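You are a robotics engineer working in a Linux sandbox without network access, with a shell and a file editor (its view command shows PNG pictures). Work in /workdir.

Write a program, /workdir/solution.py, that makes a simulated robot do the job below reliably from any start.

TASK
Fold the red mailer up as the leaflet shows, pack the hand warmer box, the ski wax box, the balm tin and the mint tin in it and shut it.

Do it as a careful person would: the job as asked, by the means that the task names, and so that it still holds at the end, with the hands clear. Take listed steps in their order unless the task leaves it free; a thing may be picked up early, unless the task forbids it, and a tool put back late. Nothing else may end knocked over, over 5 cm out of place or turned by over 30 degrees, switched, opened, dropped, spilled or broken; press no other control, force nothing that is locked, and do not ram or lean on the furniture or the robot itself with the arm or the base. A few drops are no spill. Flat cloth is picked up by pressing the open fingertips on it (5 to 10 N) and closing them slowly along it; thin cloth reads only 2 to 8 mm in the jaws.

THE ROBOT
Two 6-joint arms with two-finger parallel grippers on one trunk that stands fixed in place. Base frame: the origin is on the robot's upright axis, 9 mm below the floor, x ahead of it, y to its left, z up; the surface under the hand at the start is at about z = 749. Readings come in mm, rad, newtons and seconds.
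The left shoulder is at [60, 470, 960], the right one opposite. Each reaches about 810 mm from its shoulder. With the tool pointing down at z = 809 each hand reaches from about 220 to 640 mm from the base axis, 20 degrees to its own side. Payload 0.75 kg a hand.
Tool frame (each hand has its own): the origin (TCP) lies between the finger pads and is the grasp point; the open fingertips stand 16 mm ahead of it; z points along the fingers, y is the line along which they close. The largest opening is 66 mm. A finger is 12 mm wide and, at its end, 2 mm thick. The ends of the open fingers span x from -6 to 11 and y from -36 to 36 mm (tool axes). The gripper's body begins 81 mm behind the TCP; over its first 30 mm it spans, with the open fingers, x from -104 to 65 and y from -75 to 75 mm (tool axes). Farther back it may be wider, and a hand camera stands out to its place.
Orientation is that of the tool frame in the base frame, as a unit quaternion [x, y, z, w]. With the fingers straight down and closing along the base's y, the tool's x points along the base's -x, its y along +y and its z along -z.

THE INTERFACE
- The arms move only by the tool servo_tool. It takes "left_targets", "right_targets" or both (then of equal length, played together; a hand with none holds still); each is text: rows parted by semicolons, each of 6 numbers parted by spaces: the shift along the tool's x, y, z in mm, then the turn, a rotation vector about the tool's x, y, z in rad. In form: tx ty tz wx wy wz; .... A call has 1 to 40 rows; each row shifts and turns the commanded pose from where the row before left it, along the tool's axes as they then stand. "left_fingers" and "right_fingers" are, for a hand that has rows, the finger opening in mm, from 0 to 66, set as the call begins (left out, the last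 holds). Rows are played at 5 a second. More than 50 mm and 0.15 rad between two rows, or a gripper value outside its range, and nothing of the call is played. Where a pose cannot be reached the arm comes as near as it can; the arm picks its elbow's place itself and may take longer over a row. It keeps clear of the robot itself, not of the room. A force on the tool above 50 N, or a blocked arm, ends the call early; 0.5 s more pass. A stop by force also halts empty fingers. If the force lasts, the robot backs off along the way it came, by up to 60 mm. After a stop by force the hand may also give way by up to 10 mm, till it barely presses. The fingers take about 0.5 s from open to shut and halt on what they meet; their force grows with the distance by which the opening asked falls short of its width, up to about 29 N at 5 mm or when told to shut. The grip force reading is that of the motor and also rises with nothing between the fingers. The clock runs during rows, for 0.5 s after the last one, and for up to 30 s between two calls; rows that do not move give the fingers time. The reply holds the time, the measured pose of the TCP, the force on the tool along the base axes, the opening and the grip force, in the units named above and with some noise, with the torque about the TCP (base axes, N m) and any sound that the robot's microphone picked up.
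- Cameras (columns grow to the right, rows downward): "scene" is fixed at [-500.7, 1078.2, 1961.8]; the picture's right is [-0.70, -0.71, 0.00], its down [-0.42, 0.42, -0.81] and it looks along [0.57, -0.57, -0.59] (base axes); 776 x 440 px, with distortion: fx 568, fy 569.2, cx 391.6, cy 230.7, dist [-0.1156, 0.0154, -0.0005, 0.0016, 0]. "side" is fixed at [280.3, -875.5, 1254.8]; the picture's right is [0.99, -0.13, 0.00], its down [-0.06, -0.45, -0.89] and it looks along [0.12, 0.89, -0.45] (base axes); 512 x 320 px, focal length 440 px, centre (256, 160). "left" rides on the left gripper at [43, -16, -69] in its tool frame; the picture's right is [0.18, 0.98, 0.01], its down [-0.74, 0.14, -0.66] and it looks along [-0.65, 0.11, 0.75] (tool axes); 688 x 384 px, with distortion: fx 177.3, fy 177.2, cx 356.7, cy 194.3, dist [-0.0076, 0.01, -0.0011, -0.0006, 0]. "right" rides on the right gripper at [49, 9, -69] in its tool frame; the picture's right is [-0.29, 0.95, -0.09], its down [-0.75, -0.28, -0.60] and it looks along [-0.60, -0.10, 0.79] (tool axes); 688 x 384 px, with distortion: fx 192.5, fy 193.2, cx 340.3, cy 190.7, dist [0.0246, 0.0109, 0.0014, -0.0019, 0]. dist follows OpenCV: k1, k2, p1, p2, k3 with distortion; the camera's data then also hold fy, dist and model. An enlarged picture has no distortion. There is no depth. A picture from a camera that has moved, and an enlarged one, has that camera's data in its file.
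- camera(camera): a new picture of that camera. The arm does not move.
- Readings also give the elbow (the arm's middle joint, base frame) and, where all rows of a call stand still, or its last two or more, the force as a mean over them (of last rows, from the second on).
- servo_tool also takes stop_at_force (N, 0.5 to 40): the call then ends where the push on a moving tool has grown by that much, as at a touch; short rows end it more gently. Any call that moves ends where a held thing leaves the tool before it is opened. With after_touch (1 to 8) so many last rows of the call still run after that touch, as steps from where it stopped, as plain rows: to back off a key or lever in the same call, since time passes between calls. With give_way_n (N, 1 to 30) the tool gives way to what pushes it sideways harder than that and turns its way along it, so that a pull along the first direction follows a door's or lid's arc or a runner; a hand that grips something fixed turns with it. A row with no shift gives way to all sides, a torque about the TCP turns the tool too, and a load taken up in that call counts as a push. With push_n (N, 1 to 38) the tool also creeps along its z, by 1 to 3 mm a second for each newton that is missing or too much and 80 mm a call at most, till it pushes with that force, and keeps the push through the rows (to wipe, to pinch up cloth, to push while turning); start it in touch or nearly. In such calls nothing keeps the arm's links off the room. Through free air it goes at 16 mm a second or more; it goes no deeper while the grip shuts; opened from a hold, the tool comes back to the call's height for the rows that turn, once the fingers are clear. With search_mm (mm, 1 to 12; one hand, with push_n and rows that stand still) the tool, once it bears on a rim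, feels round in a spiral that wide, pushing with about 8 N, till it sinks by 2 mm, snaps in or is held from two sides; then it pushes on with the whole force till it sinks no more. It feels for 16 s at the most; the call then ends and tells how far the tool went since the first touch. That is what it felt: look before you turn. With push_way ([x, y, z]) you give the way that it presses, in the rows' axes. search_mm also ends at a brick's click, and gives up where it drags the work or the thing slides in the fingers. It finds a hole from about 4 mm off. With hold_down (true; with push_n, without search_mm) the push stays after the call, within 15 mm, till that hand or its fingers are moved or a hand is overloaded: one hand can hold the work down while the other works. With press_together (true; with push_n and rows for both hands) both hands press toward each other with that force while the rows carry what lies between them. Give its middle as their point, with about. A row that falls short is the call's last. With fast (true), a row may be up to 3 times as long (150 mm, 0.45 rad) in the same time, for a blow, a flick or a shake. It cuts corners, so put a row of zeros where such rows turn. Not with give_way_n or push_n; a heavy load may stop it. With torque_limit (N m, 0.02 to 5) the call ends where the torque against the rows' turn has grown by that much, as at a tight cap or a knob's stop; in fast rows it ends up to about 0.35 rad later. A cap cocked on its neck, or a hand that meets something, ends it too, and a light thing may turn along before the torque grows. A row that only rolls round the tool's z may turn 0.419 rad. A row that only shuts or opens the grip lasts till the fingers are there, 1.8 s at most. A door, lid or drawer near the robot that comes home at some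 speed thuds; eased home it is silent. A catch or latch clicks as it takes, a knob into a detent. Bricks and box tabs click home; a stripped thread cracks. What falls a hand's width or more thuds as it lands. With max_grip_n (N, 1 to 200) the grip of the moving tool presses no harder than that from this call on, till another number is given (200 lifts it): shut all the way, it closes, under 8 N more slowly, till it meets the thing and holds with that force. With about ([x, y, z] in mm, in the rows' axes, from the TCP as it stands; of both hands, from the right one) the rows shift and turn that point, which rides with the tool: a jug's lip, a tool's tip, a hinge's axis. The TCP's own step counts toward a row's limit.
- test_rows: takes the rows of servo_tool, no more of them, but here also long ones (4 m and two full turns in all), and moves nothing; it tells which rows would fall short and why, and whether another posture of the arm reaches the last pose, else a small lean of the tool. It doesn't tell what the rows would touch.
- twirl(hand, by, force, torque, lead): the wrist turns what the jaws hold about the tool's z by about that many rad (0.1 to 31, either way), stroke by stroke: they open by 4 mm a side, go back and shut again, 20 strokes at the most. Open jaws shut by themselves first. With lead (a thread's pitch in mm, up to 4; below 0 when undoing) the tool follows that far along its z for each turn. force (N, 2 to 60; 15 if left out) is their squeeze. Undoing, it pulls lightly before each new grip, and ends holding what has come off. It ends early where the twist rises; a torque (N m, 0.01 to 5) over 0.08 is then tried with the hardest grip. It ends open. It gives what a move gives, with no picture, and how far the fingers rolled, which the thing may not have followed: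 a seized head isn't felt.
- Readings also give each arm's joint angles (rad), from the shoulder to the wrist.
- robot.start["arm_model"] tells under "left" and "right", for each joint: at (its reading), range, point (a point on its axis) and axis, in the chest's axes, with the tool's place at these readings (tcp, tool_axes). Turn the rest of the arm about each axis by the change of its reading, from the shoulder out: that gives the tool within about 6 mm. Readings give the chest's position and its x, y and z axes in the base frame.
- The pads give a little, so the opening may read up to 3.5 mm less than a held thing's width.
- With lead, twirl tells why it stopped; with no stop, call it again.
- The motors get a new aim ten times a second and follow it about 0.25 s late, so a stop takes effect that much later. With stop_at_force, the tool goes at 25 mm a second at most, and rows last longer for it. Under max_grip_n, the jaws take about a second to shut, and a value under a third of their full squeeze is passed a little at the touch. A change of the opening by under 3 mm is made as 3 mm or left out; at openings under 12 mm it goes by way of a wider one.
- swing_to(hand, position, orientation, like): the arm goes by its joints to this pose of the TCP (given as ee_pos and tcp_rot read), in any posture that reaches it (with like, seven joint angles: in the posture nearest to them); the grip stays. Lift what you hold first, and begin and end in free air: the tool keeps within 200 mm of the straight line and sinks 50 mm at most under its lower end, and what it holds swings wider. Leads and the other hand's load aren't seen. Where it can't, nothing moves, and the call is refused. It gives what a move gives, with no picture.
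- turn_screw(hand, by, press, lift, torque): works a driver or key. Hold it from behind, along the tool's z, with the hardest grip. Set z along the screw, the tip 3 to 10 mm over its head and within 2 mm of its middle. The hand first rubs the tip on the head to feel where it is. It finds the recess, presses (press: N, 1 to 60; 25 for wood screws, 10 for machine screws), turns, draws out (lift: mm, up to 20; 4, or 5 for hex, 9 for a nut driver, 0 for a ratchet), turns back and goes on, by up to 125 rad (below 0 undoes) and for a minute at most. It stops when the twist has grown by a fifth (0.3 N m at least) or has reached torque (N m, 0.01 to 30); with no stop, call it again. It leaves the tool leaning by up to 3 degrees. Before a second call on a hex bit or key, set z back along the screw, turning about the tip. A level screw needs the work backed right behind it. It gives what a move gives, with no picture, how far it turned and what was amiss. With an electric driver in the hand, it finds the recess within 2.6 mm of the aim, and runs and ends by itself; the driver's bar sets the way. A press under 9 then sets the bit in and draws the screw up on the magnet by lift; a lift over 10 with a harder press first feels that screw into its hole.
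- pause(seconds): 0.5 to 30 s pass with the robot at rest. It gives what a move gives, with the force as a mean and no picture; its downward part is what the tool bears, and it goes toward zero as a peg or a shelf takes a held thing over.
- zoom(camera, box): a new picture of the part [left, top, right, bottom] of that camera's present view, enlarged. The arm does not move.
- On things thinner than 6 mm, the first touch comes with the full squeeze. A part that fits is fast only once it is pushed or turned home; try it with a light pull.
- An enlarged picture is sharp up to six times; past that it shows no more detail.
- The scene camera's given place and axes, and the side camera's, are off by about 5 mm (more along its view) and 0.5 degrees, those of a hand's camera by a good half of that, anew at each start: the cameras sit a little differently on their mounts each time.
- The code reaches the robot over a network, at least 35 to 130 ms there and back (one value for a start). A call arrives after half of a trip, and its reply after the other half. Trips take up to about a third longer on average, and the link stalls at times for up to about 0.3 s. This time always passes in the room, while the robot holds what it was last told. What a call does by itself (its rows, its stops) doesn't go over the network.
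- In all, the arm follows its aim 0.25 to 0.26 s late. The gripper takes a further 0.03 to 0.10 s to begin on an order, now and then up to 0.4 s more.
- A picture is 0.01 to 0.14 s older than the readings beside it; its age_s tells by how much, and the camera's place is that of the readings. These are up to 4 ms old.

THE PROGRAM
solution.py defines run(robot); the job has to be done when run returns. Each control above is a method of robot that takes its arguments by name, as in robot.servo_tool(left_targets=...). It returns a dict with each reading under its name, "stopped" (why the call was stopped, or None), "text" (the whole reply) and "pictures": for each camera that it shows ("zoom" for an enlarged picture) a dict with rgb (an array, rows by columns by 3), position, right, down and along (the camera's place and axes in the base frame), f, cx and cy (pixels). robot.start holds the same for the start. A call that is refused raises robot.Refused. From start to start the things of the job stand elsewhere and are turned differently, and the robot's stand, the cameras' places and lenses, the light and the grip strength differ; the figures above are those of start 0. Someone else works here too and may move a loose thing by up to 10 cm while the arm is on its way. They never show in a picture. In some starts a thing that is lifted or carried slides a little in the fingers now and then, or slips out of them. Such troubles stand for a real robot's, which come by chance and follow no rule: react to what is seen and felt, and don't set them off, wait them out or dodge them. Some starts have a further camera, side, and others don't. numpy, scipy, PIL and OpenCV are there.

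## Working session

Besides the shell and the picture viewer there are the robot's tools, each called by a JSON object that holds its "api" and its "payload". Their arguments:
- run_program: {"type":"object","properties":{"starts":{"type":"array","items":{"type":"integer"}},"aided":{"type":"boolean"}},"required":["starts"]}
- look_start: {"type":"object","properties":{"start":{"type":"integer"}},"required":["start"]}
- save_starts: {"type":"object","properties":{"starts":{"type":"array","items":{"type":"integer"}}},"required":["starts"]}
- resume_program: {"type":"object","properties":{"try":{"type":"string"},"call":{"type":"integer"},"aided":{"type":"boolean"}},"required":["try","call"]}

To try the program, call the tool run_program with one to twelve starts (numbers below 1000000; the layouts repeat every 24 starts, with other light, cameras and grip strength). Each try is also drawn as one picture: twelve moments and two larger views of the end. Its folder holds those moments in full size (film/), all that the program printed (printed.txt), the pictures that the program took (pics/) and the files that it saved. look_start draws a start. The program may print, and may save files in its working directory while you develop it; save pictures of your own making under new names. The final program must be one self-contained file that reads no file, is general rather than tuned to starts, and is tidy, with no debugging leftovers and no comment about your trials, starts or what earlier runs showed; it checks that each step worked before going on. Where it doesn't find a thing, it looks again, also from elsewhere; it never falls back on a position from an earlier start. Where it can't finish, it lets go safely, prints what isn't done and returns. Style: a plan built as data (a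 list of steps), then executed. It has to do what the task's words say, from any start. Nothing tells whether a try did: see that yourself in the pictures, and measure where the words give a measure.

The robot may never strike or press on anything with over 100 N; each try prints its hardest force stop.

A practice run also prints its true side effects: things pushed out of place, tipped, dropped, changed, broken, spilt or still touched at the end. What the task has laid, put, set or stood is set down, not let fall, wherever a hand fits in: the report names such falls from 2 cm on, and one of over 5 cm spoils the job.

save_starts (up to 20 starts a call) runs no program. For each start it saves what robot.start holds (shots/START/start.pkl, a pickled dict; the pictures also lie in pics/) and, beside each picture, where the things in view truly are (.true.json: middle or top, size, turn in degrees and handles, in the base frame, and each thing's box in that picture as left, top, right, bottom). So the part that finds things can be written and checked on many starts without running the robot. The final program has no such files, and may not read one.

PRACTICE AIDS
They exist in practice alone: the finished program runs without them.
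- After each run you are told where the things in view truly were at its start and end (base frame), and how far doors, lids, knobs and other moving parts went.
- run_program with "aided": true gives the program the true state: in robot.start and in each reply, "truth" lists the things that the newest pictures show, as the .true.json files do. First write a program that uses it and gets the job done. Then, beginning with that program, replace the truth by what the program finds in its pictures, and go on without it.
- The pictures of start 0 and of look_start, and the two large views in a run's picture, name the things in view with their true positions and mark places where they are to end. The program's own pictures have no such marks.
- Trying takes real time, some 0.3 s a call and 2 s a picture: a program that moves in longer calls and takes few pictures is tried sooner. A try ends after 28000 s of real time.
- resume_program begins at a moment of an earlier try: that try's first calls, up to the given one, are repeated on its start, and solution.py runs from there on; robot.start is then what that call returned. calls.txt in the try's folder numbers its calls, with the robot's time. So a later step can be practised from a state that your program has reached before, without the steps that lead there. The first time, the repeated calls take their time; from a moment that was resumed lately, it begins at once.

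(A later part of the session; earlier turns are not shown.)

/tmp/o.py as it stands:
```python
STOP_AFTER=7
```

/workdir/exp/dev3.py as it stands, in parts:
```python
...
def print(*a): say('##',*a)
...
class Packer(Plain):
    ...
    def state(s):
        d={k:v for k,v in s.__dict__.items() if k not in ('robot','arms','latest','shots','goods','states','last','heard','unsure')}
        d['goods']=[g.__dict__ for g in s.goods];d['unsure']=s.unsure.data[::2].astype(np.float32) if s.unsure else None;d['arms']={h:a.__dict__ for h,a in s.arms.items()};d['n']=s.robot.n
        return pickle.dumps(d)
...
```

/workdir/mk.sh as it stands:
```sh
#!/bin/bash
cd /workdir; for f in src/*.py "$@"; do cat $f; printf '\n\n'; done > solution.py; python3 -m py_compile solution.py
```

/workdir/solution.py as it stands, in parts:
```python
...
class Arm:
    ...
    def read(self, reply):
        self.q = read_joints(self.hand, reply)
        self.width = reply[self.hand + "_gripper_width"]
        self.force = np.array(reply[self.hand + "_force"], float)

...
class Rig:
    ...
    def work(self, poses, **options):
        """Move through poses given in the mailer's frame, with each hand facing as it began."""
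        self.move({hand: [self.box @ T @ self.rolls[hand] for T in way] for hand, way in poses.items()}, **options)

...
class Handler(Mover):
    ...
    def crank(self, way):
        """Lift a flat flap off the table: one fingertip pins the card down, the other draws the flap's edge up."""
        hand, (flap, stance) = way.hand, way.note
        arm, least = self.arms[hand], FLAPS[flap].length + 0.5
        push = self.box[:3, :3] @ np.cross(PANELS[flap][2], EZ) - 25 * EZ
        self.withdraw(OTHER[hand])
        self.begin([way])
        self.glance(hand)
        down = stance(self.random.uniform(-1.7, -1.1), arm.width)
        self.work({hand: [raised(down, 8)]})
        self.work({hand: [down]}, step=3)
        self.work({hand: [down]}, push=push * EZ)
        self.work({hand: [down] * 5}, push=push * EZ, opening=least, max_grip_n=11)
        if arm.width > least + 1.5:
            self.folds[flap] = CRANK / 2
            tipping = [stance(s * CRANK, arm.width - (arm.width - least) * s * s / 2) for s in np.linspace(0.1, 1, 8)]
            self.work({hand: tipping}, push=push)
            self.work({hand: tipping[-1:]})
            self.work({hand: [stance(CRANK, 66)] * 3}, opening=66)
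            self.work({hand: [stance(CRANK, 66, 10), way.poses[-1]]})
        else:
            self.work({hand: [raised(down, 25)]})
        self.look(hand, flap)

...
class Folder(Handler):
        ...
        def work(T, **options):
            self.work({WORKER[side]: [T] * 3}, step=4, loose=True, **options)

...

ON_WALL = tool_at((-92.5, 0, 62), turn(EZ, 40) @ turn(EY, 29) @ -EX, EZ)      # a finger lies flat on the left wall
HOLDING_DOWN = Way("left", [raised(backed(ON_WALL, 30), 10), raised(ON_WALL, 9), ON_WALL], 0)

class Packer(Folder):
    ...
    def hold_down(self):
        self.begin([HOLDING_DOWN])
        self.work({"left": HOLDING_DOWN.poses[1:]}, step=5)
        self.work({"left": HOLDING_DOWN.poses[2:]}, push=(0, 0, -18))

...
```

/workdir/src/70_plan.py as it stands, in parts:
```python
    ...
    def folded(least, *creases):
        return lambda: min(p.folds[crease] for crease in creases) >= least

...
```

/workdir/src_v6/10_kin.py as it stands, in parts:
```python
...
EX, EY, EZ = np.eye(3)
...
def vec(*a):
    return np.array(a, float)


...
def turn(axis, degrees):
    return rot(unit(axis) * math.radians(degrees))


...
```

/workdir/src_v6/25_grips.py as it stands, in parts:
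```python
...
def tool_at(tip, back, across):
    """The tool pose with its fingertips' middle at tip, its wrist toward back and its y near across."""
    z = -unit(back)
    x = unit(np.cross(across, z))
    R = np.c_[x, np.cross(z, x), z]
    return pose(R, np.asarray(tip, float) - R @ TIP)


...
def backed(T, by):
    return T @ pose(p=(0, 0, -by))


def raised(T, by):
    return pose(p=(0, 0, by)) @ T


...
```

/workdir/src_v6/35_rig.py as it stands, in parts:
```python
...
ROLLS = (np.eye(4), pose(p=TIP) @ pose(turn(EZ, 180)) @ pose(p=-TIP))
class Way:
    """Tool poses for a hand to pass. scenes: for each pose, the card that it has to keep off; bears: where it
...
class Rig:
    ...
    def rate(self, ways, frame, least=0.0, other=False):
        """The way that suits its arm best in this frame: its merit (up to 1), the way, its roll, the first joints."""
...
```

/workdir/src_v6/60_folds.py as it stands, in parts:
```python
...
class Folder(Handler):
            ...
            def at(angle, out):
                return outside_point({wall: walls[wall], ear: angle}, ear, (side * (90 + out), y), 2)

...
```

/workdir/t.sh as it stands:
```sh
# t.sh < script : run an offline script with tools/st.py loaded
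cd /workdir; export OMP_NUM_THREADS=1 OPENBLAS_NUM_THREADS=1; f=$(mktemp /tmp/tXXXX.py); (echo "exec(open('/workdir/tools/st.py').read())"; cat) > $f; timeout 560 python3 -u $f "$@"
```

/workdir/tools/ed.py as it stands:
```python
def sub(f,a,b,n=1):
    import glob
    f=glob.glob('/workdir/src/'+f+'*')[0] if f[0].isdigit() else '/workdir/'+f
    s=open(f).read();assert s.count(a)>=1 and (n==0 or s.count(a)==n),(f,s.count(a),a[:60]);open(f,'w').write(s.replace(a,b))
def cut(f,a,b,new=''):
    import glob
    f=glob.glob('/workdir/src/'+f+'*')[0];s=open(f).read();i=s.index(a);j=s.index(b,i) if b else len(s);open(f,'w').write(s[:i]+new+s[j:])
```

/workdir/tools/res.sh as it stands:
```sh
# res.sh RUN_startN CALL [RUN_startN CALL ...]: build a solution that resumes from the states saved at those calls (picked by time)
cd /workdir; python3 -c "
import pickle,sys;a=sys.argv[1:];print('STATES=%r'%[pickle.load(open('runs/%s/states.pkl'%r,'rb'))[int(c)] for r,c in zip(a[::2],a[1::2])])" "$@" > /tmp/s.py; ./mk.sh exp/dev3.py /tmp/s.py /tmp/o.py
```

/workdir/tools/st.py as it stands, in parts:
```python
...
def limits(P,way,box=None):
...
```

```bash
cd /workdir; for s in 0 5 6 9 10 12 13 14 15 17; do echo "== $s $(grep '^## ' runs/078_start$s/log.txt | grep -v '## at' | sed 's/While trying to //' | cut -c3-90 | tr '\n' ';')"; done; for s in 6 14 9; do echo == $s; awk '/hold_/{p=1} p' runs/078_start$s/log.txt | grep -v "moved\|LAG" | head -32 | tr -s ' ' | cut -c1-110; done
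```

```text
== 0  fold the front wall up: a move was cut short: stopped in row 2 (right hand): the held t; fold the front wall up: the right arm cannot follow the move.; fold the back wall up: a move was cut short: stopped in row 2 (right hand): the held th; shut the lid: the mailer's shape cannot be made out.; The mailer is folded, packed and shut.;
== 5  clear the middle of the table: a move was cut short: stopped in row 11 (left hand): the; fold the front wall up: a move was cut short: stopped in row 2 (left hand): the held th; fold the back wall up: a move was cut short: stopped in row 2 (right hand): the held th; shut the lid: the mailer's shape cannot be made out.; Not done: shut the lid.;
== 6  fold the front wall up: a move was cut short: stopped in row 2 (left hand): the held th; fold the back wall up: a move was cut short: stopped in row 2 (right hand): the held th; shut the lid: the mailer's shape cannot be made out.; Not done: shut the lid.;
== 9  find the mailer and the things to pack: the left hand finds no place to look from.; fold the front wall up: a move was cut short: stopped in row 2 (left hand): the held th; fold the front wall up: a move was cut short: stopped in row 2 (left hand): the held th; fold the front wall up: a move was cut short: stopped in row 2 (right hand): the held t; shut the lid: the mailer's shape cannot be made out.; Not done: shut the lid.;
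== 10  fold the front wall up: a move was cut short: stopped in row 2 (right hand): the held t; fold the back wall up: a move was cut short: stopped in row 2 (right hand): the held th; The mailer is folded, packed and shut.;
== 12  fold the front wall up: a move was cut short: stopped in row 2 (right hand): the held t; fold the back wall up: a move was cut short: stopped in row 2 (right hand): the held th; shut the lid: the mailer's shape cannot be made out.; The mailer is folded, packed and shut.;
== 13  clear the middle of the table: the balm tin has been moved.; fold the front wall up: a move was cut short: stopped in row 2 (left hand): the held th; fold the front wall up: a move was cut short: stopped in row 2 (left hand): the held th; fold the front wall up: a move was cut short: stopped in row 2 (left hand): the held th; fold the back wall up: a move was cut short: stopped in row 2 (right hand): the held th; shut the lid: the mailer's shape cannot be made out.; Not done: shut the lid.;
== 14  fold the front wall up: a move was cut short: stopped in row 2 (left hand): the held th; fold the back wall up: a move was cut short: stopped in row 2 (right hand): the held th; The mailer is folded, packed and shut.;
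== 15  fold the front wall up: a move was cut short: stopped in row 2 (left hand): the held th; fold the back wall up: a move was cut short: stopped in row 2 (right hand): the held th; shut the lid: the mailer's shape cannot be made out.; Not done: shut the lid.;
== 17  fold the front wall up: a move was cut short: stopped in row 2 (right hand): the held t; fold the front wall up: a move was cut short: stopped in row 2 (right hand): the held t; pack the ski wax box: the ski wax box has been moved.; The mailer is folded, packed and shut.;
== 6
 hold_ c854 l 0,0,0 w0.0 d4,-6,-1 tuck=58
 hold_ c855 l 0,1,0 w0.0 d4,-6,-1 t-=92 i-=88
 shut c856 r 0,2,2 w60.5 d4,-6,-1 
 shut c857 r -1,1,1 w57.5 d4,-5,-1 lid=45 tuck=65
 shut c858 r -1,1,5 w51.5 d4,-5,-1 tuck=81
 shut c859 r -3,-2,6 w43.0 d4,-5,-1 tuck=97
 shut c860 r -5,-4,4 w34.0 d4,-5,-1 lid=52 tuck=117
 shut c861 r -4,-3,4 w34.0 d4,-5,-1 lid=58
 shut c862 r -4,-4,3 w34.5 d4,-5,-1 
 shut c863 r -4,-5,2 w34.7 d4,-5,-1 
 shut c864 r -2,-2,1 w37.5 d4,-5,-1 lid=66 tuck=115
 shut c865 r -2,0,4 w38.4 d4,-5,-1 lid=68 tuck=106
 shut c866 r -2,-1,3 w38.4 d4,-5,-1 
 shut c867 r -1,0,3 w38.4 d4,-5,-1 
 shut c868 r 1,-2,-7 w40.7 d4,-5,-1 lid=79 tuck=99 w+=89
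 shut c869 r 5,5,-8 w60.3 d4,-5,-1 lid=84 tuck=95
 shut c870 r 5,6,-5 w60.3 d4,-5,-1 lid=88 tuck=91
 shut c871 r 4,7,-1 w59.8 d4,-5,-1 lid=91 tuck=88 w-=89
 shut c872 r 4,7,-1 w59.8 d4,-5,-1 
 shut c873 l 11,-12,-21 w0.0 d17,8,-10 t-=87 i-=92
 shut c875 r 1,0,-1 w59.6 d30,-3,-11 tilt6 
# shut c911 t1559 v127:3 cpu7 (457 -58 -110) d406,-115,-29 lid=91 tuck=90 w+=90 t-=90/95 w-=92/88
## While trying to shut the lid: the mailer's shape cannot be made out.
## at [('shut', 1979), ('look', 2117), ('look', 1081)] c911
# recover c936 t1607 v130:7 cpu20 (457 -58 -110) d406,-115,-29 t-=90/95
## Not done: shut the lid.
== 14
 hold_ c836 l 0,-1,0 w0.0 d4,-3,-1 
 hold_ c837 l 0,0,0 w0.0 d4,-3,-1 
 shut c838 r -1,3,3 w61.6 d4,-3,-1 
 shut c839 r -1,1,2 w57.5 d4,-2,-1 lid=45 tuck=64
 shut c840 r -1,-1,4 w49.9 d4,-2,-1 tuck=86
 shut c841 r -3,-2,3 w43.5 d3,-3,-2 lid=49 tuck=100 t-=93 i-=86
 shut c842 r -3,-3,5 w33.6 d3,-5,-2 lid=52 tuck=116 t-=95 i-=84
 shut c843 r -4,-2,3 w34.7 d3,-5,-2 lid=60 tuck=118
 shut c844 r -3,-2,2 w34.7 d3,-5,-2 
 shut c845 r -4,-3,2 w34.7 d3,-5,-2 
 shut c846 r -3,-2,1 w36.1 d3,-5,-2 lid=66 tuck=115
 shut c847 r -2,-1,3 w37.5 d3,-5,-2 lid=71 tuck=104
 shut c848 r -2,-1,3 w37.5 d3,-5,-2 
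 shut c849 r -2,-1,3 w37.3 d3,-5,-2 
 shut c850 r 1,-1,-7 w40.2 d3,-5,-2 lid=80 tuck=98 w+=89
 shut c851 r 3,3,-6 w60.5 d3,-5,-2 lid=84 tuck=95
 shut c852 r 3,3,-6 w60.5 d3,-5,-2 lid=90 tuck=89 w-=89
 shut c853 r 2,3,0 w59.8 d3,-5,-2 
 shut c854 r 2,4,0 w59.8 d4,-5,-2 
 shut c855 l 6,-9,-19 w0.0 d20,5,-15 tilt2 t-=88 i-=91
 shut c857 r -1,0,-1 w60.3 d13,4,-16 
# shut c866 t1551 v129:2 cpu1 (453 -36 -92) d1,0,0 lid=92 tuck=82/88 w+=90 w-=92
## The mailer is folded, packed and shut.
== 9
 hold_ c913 l -1,0,1 w0.0 d4,-1,-1 lid=41
 hold_ c914 l -1,1,-2 w0.0 d4,-1,-1 tuck=59 t-=92 i-=87
 shut c915 r 0,1,2 w60.5 d4,-1,-1 w-=89
 shut c916 r -1,0,0 w57.3 d4,-1,-1 lid=47 tuck=65
 shut c917 r -1,-1,2 w50.3 d4,-1,-1 tuck=86
 shut c918 r -1,-2,1 w43.7 d4,-1,-1 lid=50 tuck=103
 shut c919 r -2,-4,2 w35.5 d4,-1,-1 lid=55 tuck=119
 shut c920 r -3,-4,1 w35.5 d4,-1,-1 lid=61
 shut c921 r -2,-5,2 w38.2 d4,-1,-1 lid=66 tuck=111
 shut c922 r -2,-2,5 w37.8 d4,-1,-1 lid=69 tuck=103
 shut c923 r -3,-2,5 w37.8 d4,-1,-1 
 shut c924 r -3,-2,5 w37.8 d4,-1,-1 
 shut c925 r 2,1,-3 w40.2 d4,-1,-1 lid=76 tuck=100 w+=88
 shut c926 r 4,6,-6 w60.5 d4,-1,-1 lid=82 tuck=97
 shut c927 r 3,6,-4 w60.5 d4,-1,-1 lid=88 tuck=92
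 shut c928 r 3,7,-1 w60.1 d4,-1,-1 lid=91 tuck=88
 shut c929 r 3,7,-1 w60.1 d4,-1,-1 
 shut c930 l 8,-10,-19 w0.0 d18,14,-8 tilt2 t-=88 i-=91
 shut c932 r 1,1,-2 w60.1 d32,5,-9 tilt6 
# shut c963 t1664 v145:1 cpu3 (443 -62 -112) d-65,156,89 lid=91 tuck=90 w+=90 w-=92/88
## While trying to shut the lid: the mailer's shape cannot be made out.
## at [('shut', 1979), ('look', 2117), ('look', 1081)] c963
# recover c991 t1722 v146:7 cpu20 (443 -62 -112) d-65,156,89 
## Not done: shut the lid.
```

```bash
cd /workdir; for s in 0 5 6 9 12 13 14 15 17; do echo -n "$s: "; grep "^# " runs/078_start$s/log.txt | grep -B1 -m1 "^# shut" | head -1 | cut -c1-60; done; ./t.sh <<'E'
Ps=[state('078_start%d'%s,c) for s,c in ((6,850),(14,830),(9,910))]
for a in (15,30,45):
  for sl in (22,32,42):
    T=tool_at(vec(-90,0,61)+5.6*turn(EZ,a)@turn(EY,sl)@EZ,turn(EZ,a)@turn(EY,sl)@-EX,turn(EZ,a)@EY)
    out=[]
    for r in ROLLS:
        w=Way('left',[raised(backed(T,30),10),raised(T,9),T],0,rolls=[r])
        out.append(' '.join('%.2f'%P.rate([w],P.box,-2)[0] for P in Ps))
    print(a,sl,out,limits(Ps[0],Way('left',[raised(backed(T,30),10),raised(T,9),T],0))[:150])
E
```

```text
0: # shift c850 t1521 v129:2 cpu1 (460 -61 -110) d0,-1,1 t-=90/
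5: # shift c884 t1530 v135:2 cpu1 (459 -50 -109) d0,2,0 
6: # shift c828 t1448 v124:2 cpu1 (457 -58 -110) d1,0,0 
9: # shift c891 t1577 v142:2 cpu1 (443 -62 -112) d0,3,0 
12: # shift c784 t1432 v119:2 cpu1 (455 -39 -113) d0,-3,0 
13: # shift c906 t1595 v142:2 cpu1 (447 -69 -111) d1,0,0 
14: # shift c815 t1465 v126:2 cpu1 (456 -48 -108) d1,0,0 
15: # shift c820 t1429 v124:2 cpu1 (441 -59 -112) d-1,-1,1 
17: # shift c935 t1715 v144:2 cpu1 (446 -54 -111) d0,2,0 
15 22 ['0.78 0.88 0.75', '0.77 0.86 0.74'] l n4 r0 j1 15@3 reach 59@3 sing 62@3 | r0 j1 15@3 reach 59@3 sing 65@3 | r1 j1 15@3 reach 59@3 sing 62@3 | r1 j1 15@3 reach 59@3 sing 65@3
15 32 ['0.94 0.95 0.91', '0.93 0.96 0.92'] l n4 r0 j1 18@3 sing 56@3 reach 56@3 | r0 j1 18@3 reach 56@3 sing 58@3 | r1 j1 18@3 sing 56@3 reach 56@3 | r1 j1 18@3 reach 56@3 sing 58@3
15 42 ['0.94 0.95 0.94', '0.95 0.96 0.97'] l n4 r0 j1 19@3 reach 49@3 sing 53@3 | r0 j1 19@3 reach 49@3 sing 56@3 | r1 j1 19@3 reach 50@3 sing 53@3 | r1 j1 19@3 reach 50@3 sing 56@3
30 22 ['0.94 0.96 0.94', '0.95 0.96 0.95'] l n4 r0 j1 21@3 sing 50@2 reach 87@3 | r0 j1 21@3 sing 47@2 reach 87@3 | r1 j1 21@3 sing 47@2 reach 87@3 | r1 j1 21@3 sing 50@2 reach 87@3
30 32 ['0.94 0.96 0.94', '0.95 0.97 0.96'] l n4 r0 j1 24@3 sing 38@3 reach 81@3 | r0 j1 24@3 sing 41@3 reach 81@3 | r1 j1 24@3 sing 38@2 reach 82@3 | r1 j1 24@3 sing 41@2 reach 82@3
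30 42 ['0.94 0.95 0.95', '0.95 0.97 0.97'] l n4 r0 j1 25@3 sing 34@3 reach 71@3 | r0 j1 25@3 sing 37@3 reach 71@3 | r1 j1 25@3 sing 34@3 reach 72@3 | r1 j1 25@3 sing 37@3 reach 72@3
45 22 ['0.95 0.97 0.94', '0.95 0.96 0.94'] l n4 r0 j1 25@3 sing 39@2 reach 108@3 | r0 j5 23@0 sing 36@2 reach 108@3 | r1 j1 25@3 sing 37@2 reach 108@3 | r1 j5 22@0 sing 40@2 reach 108@3
45 32 ['0.95 0.97 0.95', '0.95 0.96 0.95'] l n4 r0 sing 25@2 j1 28@3 reach 99@3 | r0 sing 22@2 j1 28@3 reach 99@3 | r1 sing 22@2 j1 27@3 reach 101@3 | r1 sing 25@2 j1 27@3 reach 101@3
45 42 ['0.93 0.80 0.95', '0.93 0.81 0.92'] l n4 r0 sing 15@3 j1 29@3 reach 86@3 | r0 sing 18@3 j1 29@3 reach 86@3 | r1 sing 15@3 j1 29@3 reach 88@3 | r1 sing 18@3 j1 29@3 reach 88@3
```

```bash
cd /workdir; cat > /tmp/e.py <<'E'
exec(open('/workdir/tools/ed.py').read())
sub('65','''ON_WALL = tool_at((-92.5, 0, 62), turn(EZ, 40) @ turn(EY, 29) @ -EX, EZ)      # a finger lies flat on the left wall
''','''# The shut fingers lie on edge across the left wall; a flat fingertip would get caught in its creases.
ON_WALL = tool_at((-88, 1, 66), turn(EZ, 25) @ turn(EY, 26) @ -EX, turn(EZ, 25) @ EY)
''')
sub('65','push=(0, 0, -18))','push=(0, 0, -13))')
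sub('57','''            self.work({hand: tipping[-1:]})
''','''            self.work({hand: tipping[-1:]}, loose=True)
''')
E
python3 /tmp/e.py; grep -h -B3 -m1 "held thing" runs/078_start6/log.txt runs/078_start10/log.txt | cut -c1-150;  grep -h -m1 "## at" runs/078_start6/log.txt; sed -n "$(grep -h -m1 '## at' runs/078_start6/log.txt | sed "s/.*'crank', \([0-9]*\).*/\1/")p" solution.py; echo "STOP_AFTER=1" > /tmp/o.py; tools/res.sh 078_start6 828 078_start5 884 078_start9 891 078_start0 850
```

```text
   crank c167 l -1,-1,-1 w65.1  
   crank c168 l 1,-1,-1 w61.2  
   crank c169 l -1,-1,-1 w54.7  fe-=55
  TEXT ['stopped in row 2 (left hand): the held thing left the tool']
--
   crank c187 r -1,0,1 w66.0  
   crank c188 r -1,0,1 w57.6  
   crank c189 r 6,0,0 w48.4  fe+=49
  TEXT ['stopped in row 2 (right hand): the held thing left the tool']
## at [('raise_front', 1673), ('lift_wall', 1663), ('crank', 1533), ('work', 672), ('move', 636), ('play', 2140), ('play', 613), ('heed', 493)] c170
            self.work({hand: tipping[-1:]})
```

{"api": "resume_program", "payload": {"try": "078_start6", "call": 827, "aided": true}}

```text
start 6: the program ran to its end; ended at 1539 s after 58 calls; force stops 0; side effects: none; picture: runs/079_start6/film.png
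truly, at the start (base frame, mm): red mailer middle [402.0, 118.0, 742.0], turned -84.0 degrees; hand warmer box middle [440.0, 470.0, 750.0], turned -103.0 degrees; red mailer inside top [406.0, 118.0, 744.0], turned -84.0 degrees; ski wax box middle [520.0, -150.0, 750.0], turned 126.0 degrees; balm tin middle [271.0, 324.0, 751.0], turned 32.0 degrees; mint tin middle [338.0, -217.0, 750.0], turned -149.0 degrees; red mailer right front ear middle [336.0, -3.0, 742.0], turned to -0.0 degrees (shut 90.0, open 0.0); red mailer right wall top middle [419.0, -36.0, 742.0], turned to -0.0 degrees (shut 90.0, open 0.0); red mailer right outer wall middle [415.0, -4.0, 742.0], turned to -0.0 degrees (shut 90.0, open 0.0); red mailer right inner wall middle [423.0, -67.0, 742.0], turned to -0.0 degrees (shut 90.0, open 0.0); red mailer left inner wall middle [381.0, 303.0, 742.0], turned to -0.0 degrees (shut 90.0, open 0.0); red mailer left wall top middle [384.0, 272.0, 742.0], turned to -0.0 degrees (shut 90.0, open 0.0); red mailer front wall middle [322.0, 109.0, 742.0], turned to 0.0 degrees (shut 90.0, open 0.0); red mailer left outer wall middle [388.0, 240.0, 742.0], turned to -0.0 degrees (shut 90.0, open 0.0); red mailer left front ear middle [311.0, 221.0, 742.0], turned to -0.0 degrees (shut 90.0, open 0.0); red mailer left back ear middle [468.0, 238.0, 742.0], turned to 0.0 degrees (shut 90.0, open 0.0)
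truly, at the end (base frame, mm): red mailer middle [459.0, -59.0, 743.0], turned -109.0 degrees; hand warmer box middle [472.0, -35.0, 753.0], turned 161.0 degrees; red mailer inside top [463.0, -60.0, 744.0], turned -109.0 degrees; ski wax box middle [458.0, -96.0, 753.0], turned -19.0 degrees; balm tin middle [474.0, -37.0, 772.0], turned 171.0 degrees; mint tin middle [449.0, -95.0, 770.0], turned -19.0 degrees; red mailer right wall top middle [429.0, -144.0, 800.0], turned to 91.7 degrees (shut 90.0, open 0.0); red mailer right outer wall middle [428.0, -147.0, 772.0], turned to 89.5 degrees (shut 90.0, open 0.0); red mailer right front ear middle [401.0, -134.0, 770.0], turned to 89.4 degrees (shut 90.0, open 0.0); red mailer right inner wall middle [430.0, -141.0, 772.0], turned to 87.6 degrees (shut 90.0, open 0.0); red mailer right lid wing middle [433.0, -137.0, 777.0], turned to 88.9 degrees (shut 90.0, open 0.0); red mailer right back ear middle [456.0, -154.0, 770.0], turned to 89.4 degrees (shut 90.0, open 0.0); leaflet middle [653.0, 523.0, 874.0], turned -89.0 degrees; red mailer lid middle [459.0, -59.0, 798.0], turned to 91.4 degrees (shut 90.0, open 0.0); red mailer front wall middle [410.0, -42.0, 771.0], turned to 89.1 degrees (shut 90.0, open 0.0); red mailer tuck flap middle [413.0, -43.0, 770.0], turned to 88.2 degrees (shut 90.0, open 0.0)
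truly, parts that move: red mailer right front ear turns from 90 (shut) to 0 (open) degrees: -0 at the start, -20.1 to 148.2 on the way, 89.4 at the end; red mailer right wall top turns from 90 (shut) to 0 (open) degrees: -0 at the start, -0 to 99.2 on the way, 91.7 at the end; red mailer right outer wall turns from 90 (shut) to 0 (open) degrees: -0 at the start, -0 to 90.4 on the way, 89.5 at the end; red mailer right inner wall turns from 90 (shut) to 0 (open) degrees: -0 at the start, -0 to 108.3 on the way, 87.6 at the end; red mailer left inner wall turns from 90 (shut) to 0 (open) degrees: -0 at the start, -0 to 108.7 on the way, 84.4 at the end; red mailer left wall top turns from 90 (shut) to 0 (open) degrees: -0 at the start, -0 to 99.5 on the way, 94.9 at the end; red mailer front wall turns from 90 (shut) to 0 (open) degrees: 0 at the start, -0.3 to 145.3 on the way, 89.1 at the end; red mailer left outer wall turns from 90 (shut) to 0 (open) degrees: -0 at the start, -1.8 to 90.4 on the way, 89.5 at the end
```

{"api": "resume_program", "payload": {"try": "078_start5", "call": 883, "aided": true}}

```text
start 5: the program ran to its end; ended at 1623 s after 57 calls; force stops 0; side effects: none; picture: runs/080_start5/film.png
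truly, at the start (base frame, mm): red mailer middle [324.0, 19.0, 746.0], turned -79.0 degrees; hand warmer box middle [589.0, -208.0, 752.0], turned -122.0 degrees; red mailer inside top [328.0, 20.0, 747.0], turned -79.0 degrees; ski wax box middle [378.0, 308.0, 753.0], turned -149.0 degrees; balm tin middle [228.0, 253.0, 753.0], turned 87.0 degrees; mint tin middle [310.0, -273.0, 752.0], turned 116.0 degrees; red mailer right wall top middle [353.0, -133.0, 746.0], turned to -0.0 degrees (shut 90.0, open 0.0); red mailer right outer wall middle [347.0, -101.0, 746.0], turned to -0.0 degrees (shut 90.0, open 0.0); red mailer right inner wall middle [359.0, -164.0, 746.0], turned to -0.0 degrees (shut 90.0, open 0.0); red mailer right front ear middle [267.0, -106.0, 746.0], turned to -0.0 degrees (shut 90.0, open 0.0); red mailer right back ear middle [423.0, -76.0, 746.0], turned to 0.0 degrees (shut 90.0, open 0.0); red mailer front wall middle [245.0, 4.0, 746.0], turned to 0.0 degrees (shut 90.0, open 0.0); red mailer left wall top middle [295.0, 171.0, 746.0], turned to -0.0 degrees (shut 90.0, open 0.0); red mailer left outer wall middle [301.0, 140.0, 746.0], turned to -0.0 degrees (shut 90.0, open 0.0); red mailer left inner wall middle [289.0, 202.0, 746.0], turned to -0.0 degrees (shut 90.0, open 0.0); red mailer left back ear middle [381.0, 144.0, 746.0], turned to 0.0 degrees (shut 90.0, open 0.0)
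truly, at the end (base frame, mm): red mailer middle [457.0, -52.0, 746.0], turned -109.0 degrees; hand warmer box middle [471.0, -25.0, 755.0], turned 161.0 degrees; red mailer inside top [460.0, -53.0, 747.0], turned -109.0 degrees; ski wax box middle [458.0, -88.0, 756.0], turned 161.0 degrees; balm tin middle [470.0, -30.0, 772.0], turned 82.0 degrees; mint tin middle [451.0, -86.0, 773.0], turned -19.0 degrees; red mailer right wall top middle [427.0, -138.0, 804.0], turned to 90.5 degrees (shut 90.0, open 0.0); red mailer right outer wall middle [426.0, -141.0, 775.0], turned to 89.5 degrees (shut 90.0, open 0.0); leaflet middle [655.0, 332.0, 877.0], turned -72.0 degrees; red mailer right front ear middle [400.0, -128.0, 774.0], turned to 89.4 degrees (shut 90.0, open 0.0); red mailer right inner wall middle [429.0, -134.0, 775.0], turned to 88.8 degrees (shut 90.0, open 0.0); red mailer right back ear middle [454.0, -147.0, 773.0], turned to 89.4 degrees (shut 90.0, open 0.0); red mailer right lid wing middle [431.0, -131.0, 780.0], turned to 88.9 degrees (shut 90.0, open 0.0); red mailer lid middle [457.0, -52.0, 801.0], turned to 91.3 degrees (shut 90.0, open 0.0)
truly, parts that move: red mailer right wall top turns from 90 (shut) to 0 (open) degrees: -0 at the start, -0 to 102 on the way, 90.5 at the end; red mailer right outer wall turns from 90 (shut) to 0 (open) degrees: -0 at the start, -0 to 90.4 on the way, 89.5 at the end; red mailer right inner wall turns from 90 (shut) to 0 (open) degrees: -0 at the start, -0 to 110.5 on the way, 88.8 at the end; red mailer right front ear turns from 90 (shut) to 0 (open) degrees: -0 at the start, -22.7 to 156.4 on the way, 89.4 at the end; red mailer right back ear turns from 90 (shut) to 0 (open) degrees: 0 at the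 start, -0.9 to 131.9 on the way, 89.4 at the end; red mailer front wall turns from 90 (shut) to 0 (open) degrees: 0 at the start, 0 to 146.3 on the way, 89.1 at the end; red mailer left wall top turns from 90 (shut) to 0 (open) degrees: -0 at the start, -0.1 to 99.6 on the way, 94.9 at the end; red mailer left outer wall turns from 90 (shut) to 0 (open) degrees: -0 at the start, -3.5 to 90.4 on the way, 89.5 at the end
```

```bash
cd /workdir; for r in 079_start6 080_start5; do echo == $r; awk '/hold_/{p=1} p' runs/$r/log.txt | grep -v "moved\|LAG" | head -36 | tr -s ' ' | cut -c1-100; done
```

```text
== 079_start6
 hold_ c856 l -2,2,3 w0.0 d5,-5,-2 
 hold_ c857 l -2,3,1 w0.0 d5,-5,-2 
 shut c858 r 1,2,1 w60.5 d5,-5,-2 t-=91 i-=88
 shut c859 r -1,1,2 w57.5 d5,-5,-2 lid=45 tuck=64 t-=93 i-=86
 shut c860 r -1,0,5 w51.8 d5,-5,-2 tuck=80
 shut c861 r -3,-2,5 w42.1 d5,-5,-2 tuck=98 t-=95 i-=84 w-=90
 shut c862 r -4,-4,3 w34.3 d5,-5,-2 lid=53 tuck=116
 shut c863 r -3,-4,2 w34.3 d5,-5,-2 lid=60
 shut c864 r -4,-5,2 w34.3 d5,-5,-2 
 shut c865 r -3,-3,1 w38.2 d5,-5,-2 lid=65 tuck=112
 shut c866 r -2,0,6 w38.2 d5,-5,-2 lid=67 tuck=104 w+=88 w-=88
 shut c867 r -3,0,6 w38.0 d5,-5,-2 
 shut c868 r -3,-1,5 w38.0 d5,-5,-2 
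 shut c869 r 3,-3,-10 w41.2 d5,-5,-2 lid=81 tuck=97
 shut c870 r 5,6,-7 w61.0 d5,-5,-2 lid=84 tuck=95
 shut c871 r 5,6,-5 w61.0 d5,-5,-2 lid=89 tuck=91
 shut c872 r 5,7,-1 w60.0 d5,-5,-2 lid=91 tuck=88
 shut c873 r 5,7,-1 w60.0 d5,-5,-2 
 shut c874 l 0,0,-2 w0.0 d5,-5,-2 
 shut c876 r 2,2,0 w60.0 d5,-5,-2 
# shut c885 t1536 v1:2 cpu1 (462 -56 -109) d1,-1,-1 lid=92 tuck=90 w+=90 w-=92
## The mailer is folded, packed and shut.
== 080_start5
 hold_ c910 l -2,2,3 w0.0 w-=90
 hold_ c911 l 0,1,1 w0.0 t-=95 i-=84 w-=92
 shut c912 r 0,2,2 w60.8 
 shut c913 r 0,1,0 w58.0 lid=46 tuck=64
 shut c914 r -2,-1,3 w50.0 tuck=87 w-=94
 shut c915 r -2,-2,4 w44.8 lid=48 tuck=100
 shut c916 r -2,-3,5 w35.2 lid=51 tuck=118
 shut c917 r -3,-5,4 w35.2 lid=59 w-=97
 shut c918 r -2,-5,2 w35.2 tuck=117
 shut c919 r -2,-3,2 w36.0 lid=64
 shut c920 r -2,-2,2 w36.0 
 shut c921 r -2,-2,4 w38.0 lid=69 tuck=107 w-=90
 shut c922 r -2,-2,4 w37.6 
 shut c923 r -1,-2,4 w37.6 
 shut c924 r 1,-3,-6 w40.8 lid=78 tuck=100 w+=89 w-=89
 shut c925 r 4,5,-6 w60.8 lid=83 tuck=96
 shut c926 r 4,6,-4 w60.8 lid=87 tuck=93
 shut c927 r 4,6,-1 w60.4 lid=91 tuck=88
 shut c928 r 4,6,-1 w60.4 
 shut c929 l 0,-1,-3 w0.0 
 shut c931 r 0,2,-3 w60.0 
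# shut c940 t1619 v1:2 cpu1 (459 -48 -109) d-1,0,0 lid=92 tuck=90 w+=90 w-=92
## The mailer is folded, packed and shut.
```

```bash
cd /workdir; sed -i 's/ON_WALL = tool_at((-88, 1, 66)/ON_WALL = tool_at((-90, 1, 66)/' src/65*; echo "STOP_AFTER=7" > /tmp/o.py; ./mk.sh exp/dev3.py /tmp/o.py; cat > r.sh <<'E'
# r.sh RUN: troubles and the last look of each start
cd /workdir; for d in runs/$1_start*; do echo "== ${d#*start} $(grep '^## ' $d/log.txt | sed 's/^## at.* \(c[0-9]*\)$/\1/; s/While trying to //; s/^## //; s/a move was cut short: //; s/The mailer is folded.*/DONE/' | cut -c1-110 | tr '\n' ';') | $(grep '^# ' $d/log.txt | tail -1 | cut -c3-100)"; done
E
chmod +x r.sh
```

```text
(no output)
```

{"api": "run_program", "payload": {"starts": [18,19,20,21,22,23,25,27,28,32], "aided": true}}

```text
start 18: the program ran to its end; ended at 1490 s after 839 calls; force stops 0; side effects: none; picture: runs/081_start18/film.png
truly, at the start (base frame, mm): red mailer middle [375.0, -51.0, 749.0], turned -84.0 degrees; hand warmer box middle [384.0, -456.0, 756.0], turned 178.0 degrees; red mailer inside top [379.0, -50.0, 750.0], turned -84.0 degrees; ski wax box middle [356.0, 210.0, 757.0], turned -94.0 degrees; balm tin middle [536.0, 172.0, 756.0], turned -67.0 degrees; mint tin middle [473.0, -390.0, 756.0], turned 81.0 degrees; red mailer right wall top middle [390.0, -205.0, 749.0], turned to -0.0 degrees (shut 90.0, open 0.0); red mailer right inner wall middle [393.0, -236.0, 749.0], turned to -0.0 degrees (shut 90.0, open 0.0); red mailer right outer wall middle [387.0, -172.0, 749.0], turned to -0.0 degrees (shut 90.0, open 0.0); red mailer right front ear middle [307.0, -170.0, 749.0], turned to -0.0 degrees (shut 90.0, open 0.0); red mailer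 right back ear middle [465.0, -155.0, 749.0], turned to 0.0 degrees (shut 90.0, open 0.0); red mailer left front ear middle [286.0, 54.0, 749.0], turned to -0.0 degrees (shut 90.0, open 0.0); red mailer left outer wall middle [363.0, 71.0, 749.0], turned to -0.0 degrees (shut 90.0, open 0.0); red mailer left wall top middle [360.0, 104.0, 749.0], turned to -0.0 degrees (shut 90.0, open 0.0); red mailer front wall middle [295.0, -58.0, 749.0], turned to 0.0 degrees (shut 90.0, open 0.0); red mailer left inner wall middle [357.0, 135.0, 749.0], turned to -0.0 degrees (shut 90.0, open 0.0)
truly, at the end (base frame, mm): red mailer middle [429.0, -24.0, 749.0], turned -106.0 degrees; hand warmer box middle [444.0, 1.0, 759.0], turned -16.0 degrees; red mailer inside top [433.0, -25.0, 751.0], turned -106.0 degrees; ski wax box middle [432.0, -60.0, 760.0], turned -16.0 degrees; balm tin middle [443.0, 3.0, 777.0], turned -51.0 degrees; mint tin middle [427.0, -59.0, 778.0], turned 165.0 degrees; red mailer right wall top middle [405.0, -111.0, 807.0], turned to 90.3 degrees (shut 90.0, open 0.0); red mailer right outer wall middle [404.0, -114.0, 778.0], turned to 89.5 degrees (shut 90.0, open 0.0); red mailer right back ear middle [432.0, -118.0, 776.0], turned to 89.4 degrees (shut 90.0, open 0.0); red mailer right front ear middle [376.0, -103.0, 777.0], turned to 89.4 degrees (shut 90.0, open 0.0); red mailer right inner wall middle [406.0, -107.0, 779.0], turned to 89.0 degrees (shut 90.0, open 0.0); red mailer right lid wing middle [408.0, -103.0, 784.0], turned to 88.9 degrees (shut 90.0, open 0.0); red mailer left wall top middle [453.0, 63.0, 807.0], turned to 94.9 degrees (shut 90.0, open 0.0); red mailer left front ear middle [425.0, 71.0, 777.0], turned to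 89.4 degrees (shut 90.0, open 0.0); red mailer left outer wall middle [454.0, 66.0, 778.0], turned to 89.5 degrees (shut 90.0, open 0.0); red mailer left inner wall middle [452.0, 59.0, 778.0], turned to 84.4 degrees (shut 90.0, open 0.0)
truly, parts that move: red mailer right wall top turns from 90 (shut) to 0 (open) degrees: -0 at the start, -0 to 98.3 on the way, 90.3 at the end; red mailer right inner wall turns from 90 (shut) to 0 (open) degrees: -0 at the start, -0 to 109.7 on the way, 89 at the end; red mailer right outer wall turns from 90 (shut) to 0 (open) degrees: -0 at the start, -1.3 to 90.4 on the way, 89.5 at the end; red mailer right front ear turns from 90 (shut) to 0 (open) degrees: -0 at the start, -26.2 to 160.5 on the way, 89.4 at the end; red mailer right back ear turns from 90 (shut) to 0 (open) degrees: 0 at the start, -0.3 to 125.5 on the way, 89.4 at the end; red mailer left front ear turns from 90 (shut) to 0 (open) degrees: -0 at the start, -24.9 to 153.8 on the way, 89.4 at the end; red mailer left outer wall turns from 90 (shut) to 0 (open) degrees: -0 at the start, -0 to 90.4 on the way, 89.5 at the end; red mailer left wall top turns from 90 (shut) to 0 (open) degrees: -0 at the start, -0 to 99.7 on the way, 94.9 at the end

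start 19: the program ran to its end; ended at 1461 s after 823 calls; force stops 0; side effects: none; picture: runs/081_start19/film.png
truly, at the start (base frame, mm): red mailer middle [362.0, -117.0, 742.0], turned -93.0 degrees; hand warmer box middle [340.0, -412.0, 749.0], turned 142.0 degrees; red mailer inside top [366.0, -117.0, 744.0], turned -93.0 degrees; ski wax box middle [387.0, 230.0, 749.0], turned 151.0 degrees; balm tin middle [477.0, -376.0, 750.0], turned 87.0 degrees; mint tin middle [500.0, 192.0, 750.0], turned 133.0 degrees; red mailer left inner wall middle [371.0, 70.0, 742.0], turned to -0.0 degrees (shut 90.0, open 0.0); red mailer left wall top middle [369.0, 38.0, 742.0], turned to -0.0 degrees (shut 90.0, open 0.0); red mailer left outer wall middle [368.0, 6.0, 742.0], turned to -0.0 degrees (shut 90.0, open 0.0); red mailer left front ear middle [288.0, 0.0, 742.0], turned to -0.0 degrees (shut 90.0, open 0.0); red mailer left back ear middle [446.0, -8.0, 742.0], turned to 0.0 degrees (shut 90.0, open 0.0); red mailer right inner wall middle [353.0, -303.0, 742.0], turned to -0.0 degrees (shut 90.0, open 0.0); red mailer right back ear middle [436.0, -233.0, 742.0], turned to 0.0 degrees (shut 90.0, open 0.0); red mailer right wall top middle [354.0, -271.0, 742.0], turned to -0.0 degrees (shut 90.0, open 0.0); red mailer right lid wing middle [517.0, -227.0, 742.0], turned to 0.0 degrees (shut 90.0, open 0.0); red mailer right outer wall middle [356.0, -239.0, 742.0], turned to -0.0 degrees (shut 90.0, open 0.0)
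truly, at the end (base frame, mm): red mailer middle [452.0, -51.0, 742.0], turned -112.0 degrees; hand warmer box middle [468.0, -24.0, 752.0], turned 159.0 degrees; red mailer inside top [456.0, -53.0, 744.0], turned -112.0 degrees; ski wax box middle [447.0, -83.0, 752.0], turned 158.0 degrees; balm tin middle [467.0, -27.0, 770.0], turned 92.0 degrees; mint tin middle [446.0, -82.0, 769.0], turned 159.0 degrees; red mailer right wall top middle [419.0, -135.0, 800.0], turned to 88.3 degrees (shut 90.0, open 0.0); red mailer right outer wall middle [418.0, -138.0, 771.0], turned to 89.5 degrees (shut 90.0, open 0.0); red mailer right back ear middle [445.0, -145.0, 769.0], turned to 89.4 degrees (shut 90.0, open 0.0); red mailer right inner wall middle [420.0, -131.0, 772.0], turned to 91.0 degrees (shut 90.0, open 0.0); red mailer right lid wing middle [423.0, -128.0, 777.0], turned to 88.9 degrees (shut 90.0, open 0.0); red mailer right front ear middle [392.0, -124.0, 770.0], turned to 89.4 degrees (shut 90.0, open 0.0); leaflet middle [701.0, 281.0, 873.0], turned -90.0 degrees; red mailer lid middle [453.0, -51.0, 798.0], turned to 91.3 degrees (shut 90.0, open 0.0); red mailer back wall middle [500.0, -70.0, 771.0], turned to 91.3 degrees (shut 90.0, open 0.0)
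truly, parts that move: red mailer left inner wall turns from 90 (shut) to 0 (open) degrees: -0 at the start, -0 to 109.7 on the way, 84.4 at the end; red mailer left wall top turns from 90 (shut) to 0 (open) degrees: -0 at the start, -0 to 100.4 on the way, 94.9 at the end; red mailer left outer wall turns from 90 (shut) to 0 (open) degrees: -0 at the start, -0 to 90.4 on the way, 89.5 at the end; red mailer left front ear turns from 90 (shut) to 0 (open) degrees: -0 at the start, -23.8 to 146.9 on the way, 89.4 at the end; red mailer left back ear turns from 90 (shut) to 0 (open) degrees: 0 at the start, -1.4 to 133.3 on the way, 89.5 at the end; red mailer right inner wall turns from 90 (shut) to 0 (open) degrees: -0 at the start, -1.1 to 109.4 on the way, 91 at the end; red mailer right back ear turns from 90 (shut) to 0 (open) degrees: 0 at the start, -0.4 to 126.5 on the way, 89.4 at the end; red mailer right wall top turns from 90 (shut) to 0 (open) degrees: -0 at the start, -0 to 102.9 on the way, 88.3 at the end

start 20: the program ran to its end; ended at 1653 s after 968 calls; force stops 0; side effects: none; picture: runs/081_start20/film.png
truly, at the start (base frame, mm): red mailer middle [318.0, 216.0, 739.0], turned -120.0 degrees; hand warmer box middle [423.0, -240.0, 747.0], turned 43.0 degrees; red mailer inside top [321.0, 214.0, 741.0], turned -120.0 degrees; ski wax box middle [313.0, 456.0, 747.0], turned 82.0 degrees; balm tin middle [416.0, 460.0, 747.0], turned 127.0 degrees; mint tin middle [303.0, -190.0, 746.0], turned 62.0 degrees; red mailer left front ear middle [304.0, 353.0, 739.0], turned to -0.0 degrees (shut 90.0, open 0.0); red mailer left outer wall middle [378.0, 323.0, 739.0], turned to -0.0 degrees (shut 90.0, open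 0.0); red mailer left wall top middle [394.0, 351.0, 739.0], turned to -0.0 degrees (shut 90.0, open 0.0); red mailer right lid wing middle [406.0, 47.0, 739.0], turned to 0.0 degrees (shut 90.0, open 0.0); red mailer left inner wall middle [409.0, 378.0, 739.0], turned to -0.0 degrees (shut 90.0, open 0.0); red mailer front wall middle [248.0, 255.0, 739.0], turned to 0.0 degrees (shut 90.0, open 0.0); red mailer right back ear middle [331.0, 79.0, 739.0], turned to 0.0 degrees (shut 90.0, open 0.0); red mailer left back ear middle [442.0, 275.0, 739.0], turned to 0.0 degrees (shut 90.0, open 0.0); red mailer back wall middle [388.0, 176.0, 739.0], turned to -0.0 degrees (shut 90.0, open 0.0); red mailer right inner wall middle [226.0, 54.0, 739.0], turned to -0.0 degrees (shut 90.0, open 0.0)
truly, at the end (base frame, mm): red mailer middle [451.0, -62.0, 739.0], turned -110.0 degrees; hand warmer box middle [468.0, -33.0, 750.0], turned 159.0 degrees; red mailer inside top [454.0, -63.0, 741.0], turned -110.0 degrees; ski wax box middle [446.0, -91.0, 750.0], turned -20.0 degrees; balm tin middle [466.0, -37.0, 768.0], turned 63.0 degrees; mint tin middle [444.0, -95.0, 766.0], turned 159.0 degrees; red mailer right wall top middle [419.0, -146.0, 798.0], turned to 88.0 degrees (shut 90.0, open 0.0); red mailer right outer wall middle [418.0, -149.0, 769.0], turned to 89.5 degrees (shut 90.0, open 0.0); red mailer right back ear middle [446.0, -156.0, 767.0], turned to 89.4 degrees (shut 90.0, open 0.0); red mailer right inner wall middle [421.0, -143.0, 769.0], turned to 91.3 degrees (shut 90.0, open 0.0); red mailer right front ear middle [392.0, -136.0, 767.0], turned to 89.4 degrees (shut 90.0, open 0.0); red mailer right lid wing middle [423.0, -139.0, 774.0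], turned to 88.9 degrees (shut 90.0, open 0.0); leaflet middle [679.0, 373.0, 871.0], turned -68.0 degrees; red mailer lid middle [451.0, -62.0, 795.0], turned to 91.5 degrees (shut 90.0, open 0.0); red mailer back wall middle [498.0, -79.0, 769.0], turned to 91.2 degrees (shut 90.0, open 0.0); red mailer front wall middle [402.0, -44.0, 768.0], turned to 89.3 degrees (shut 90.0, open 0.0)
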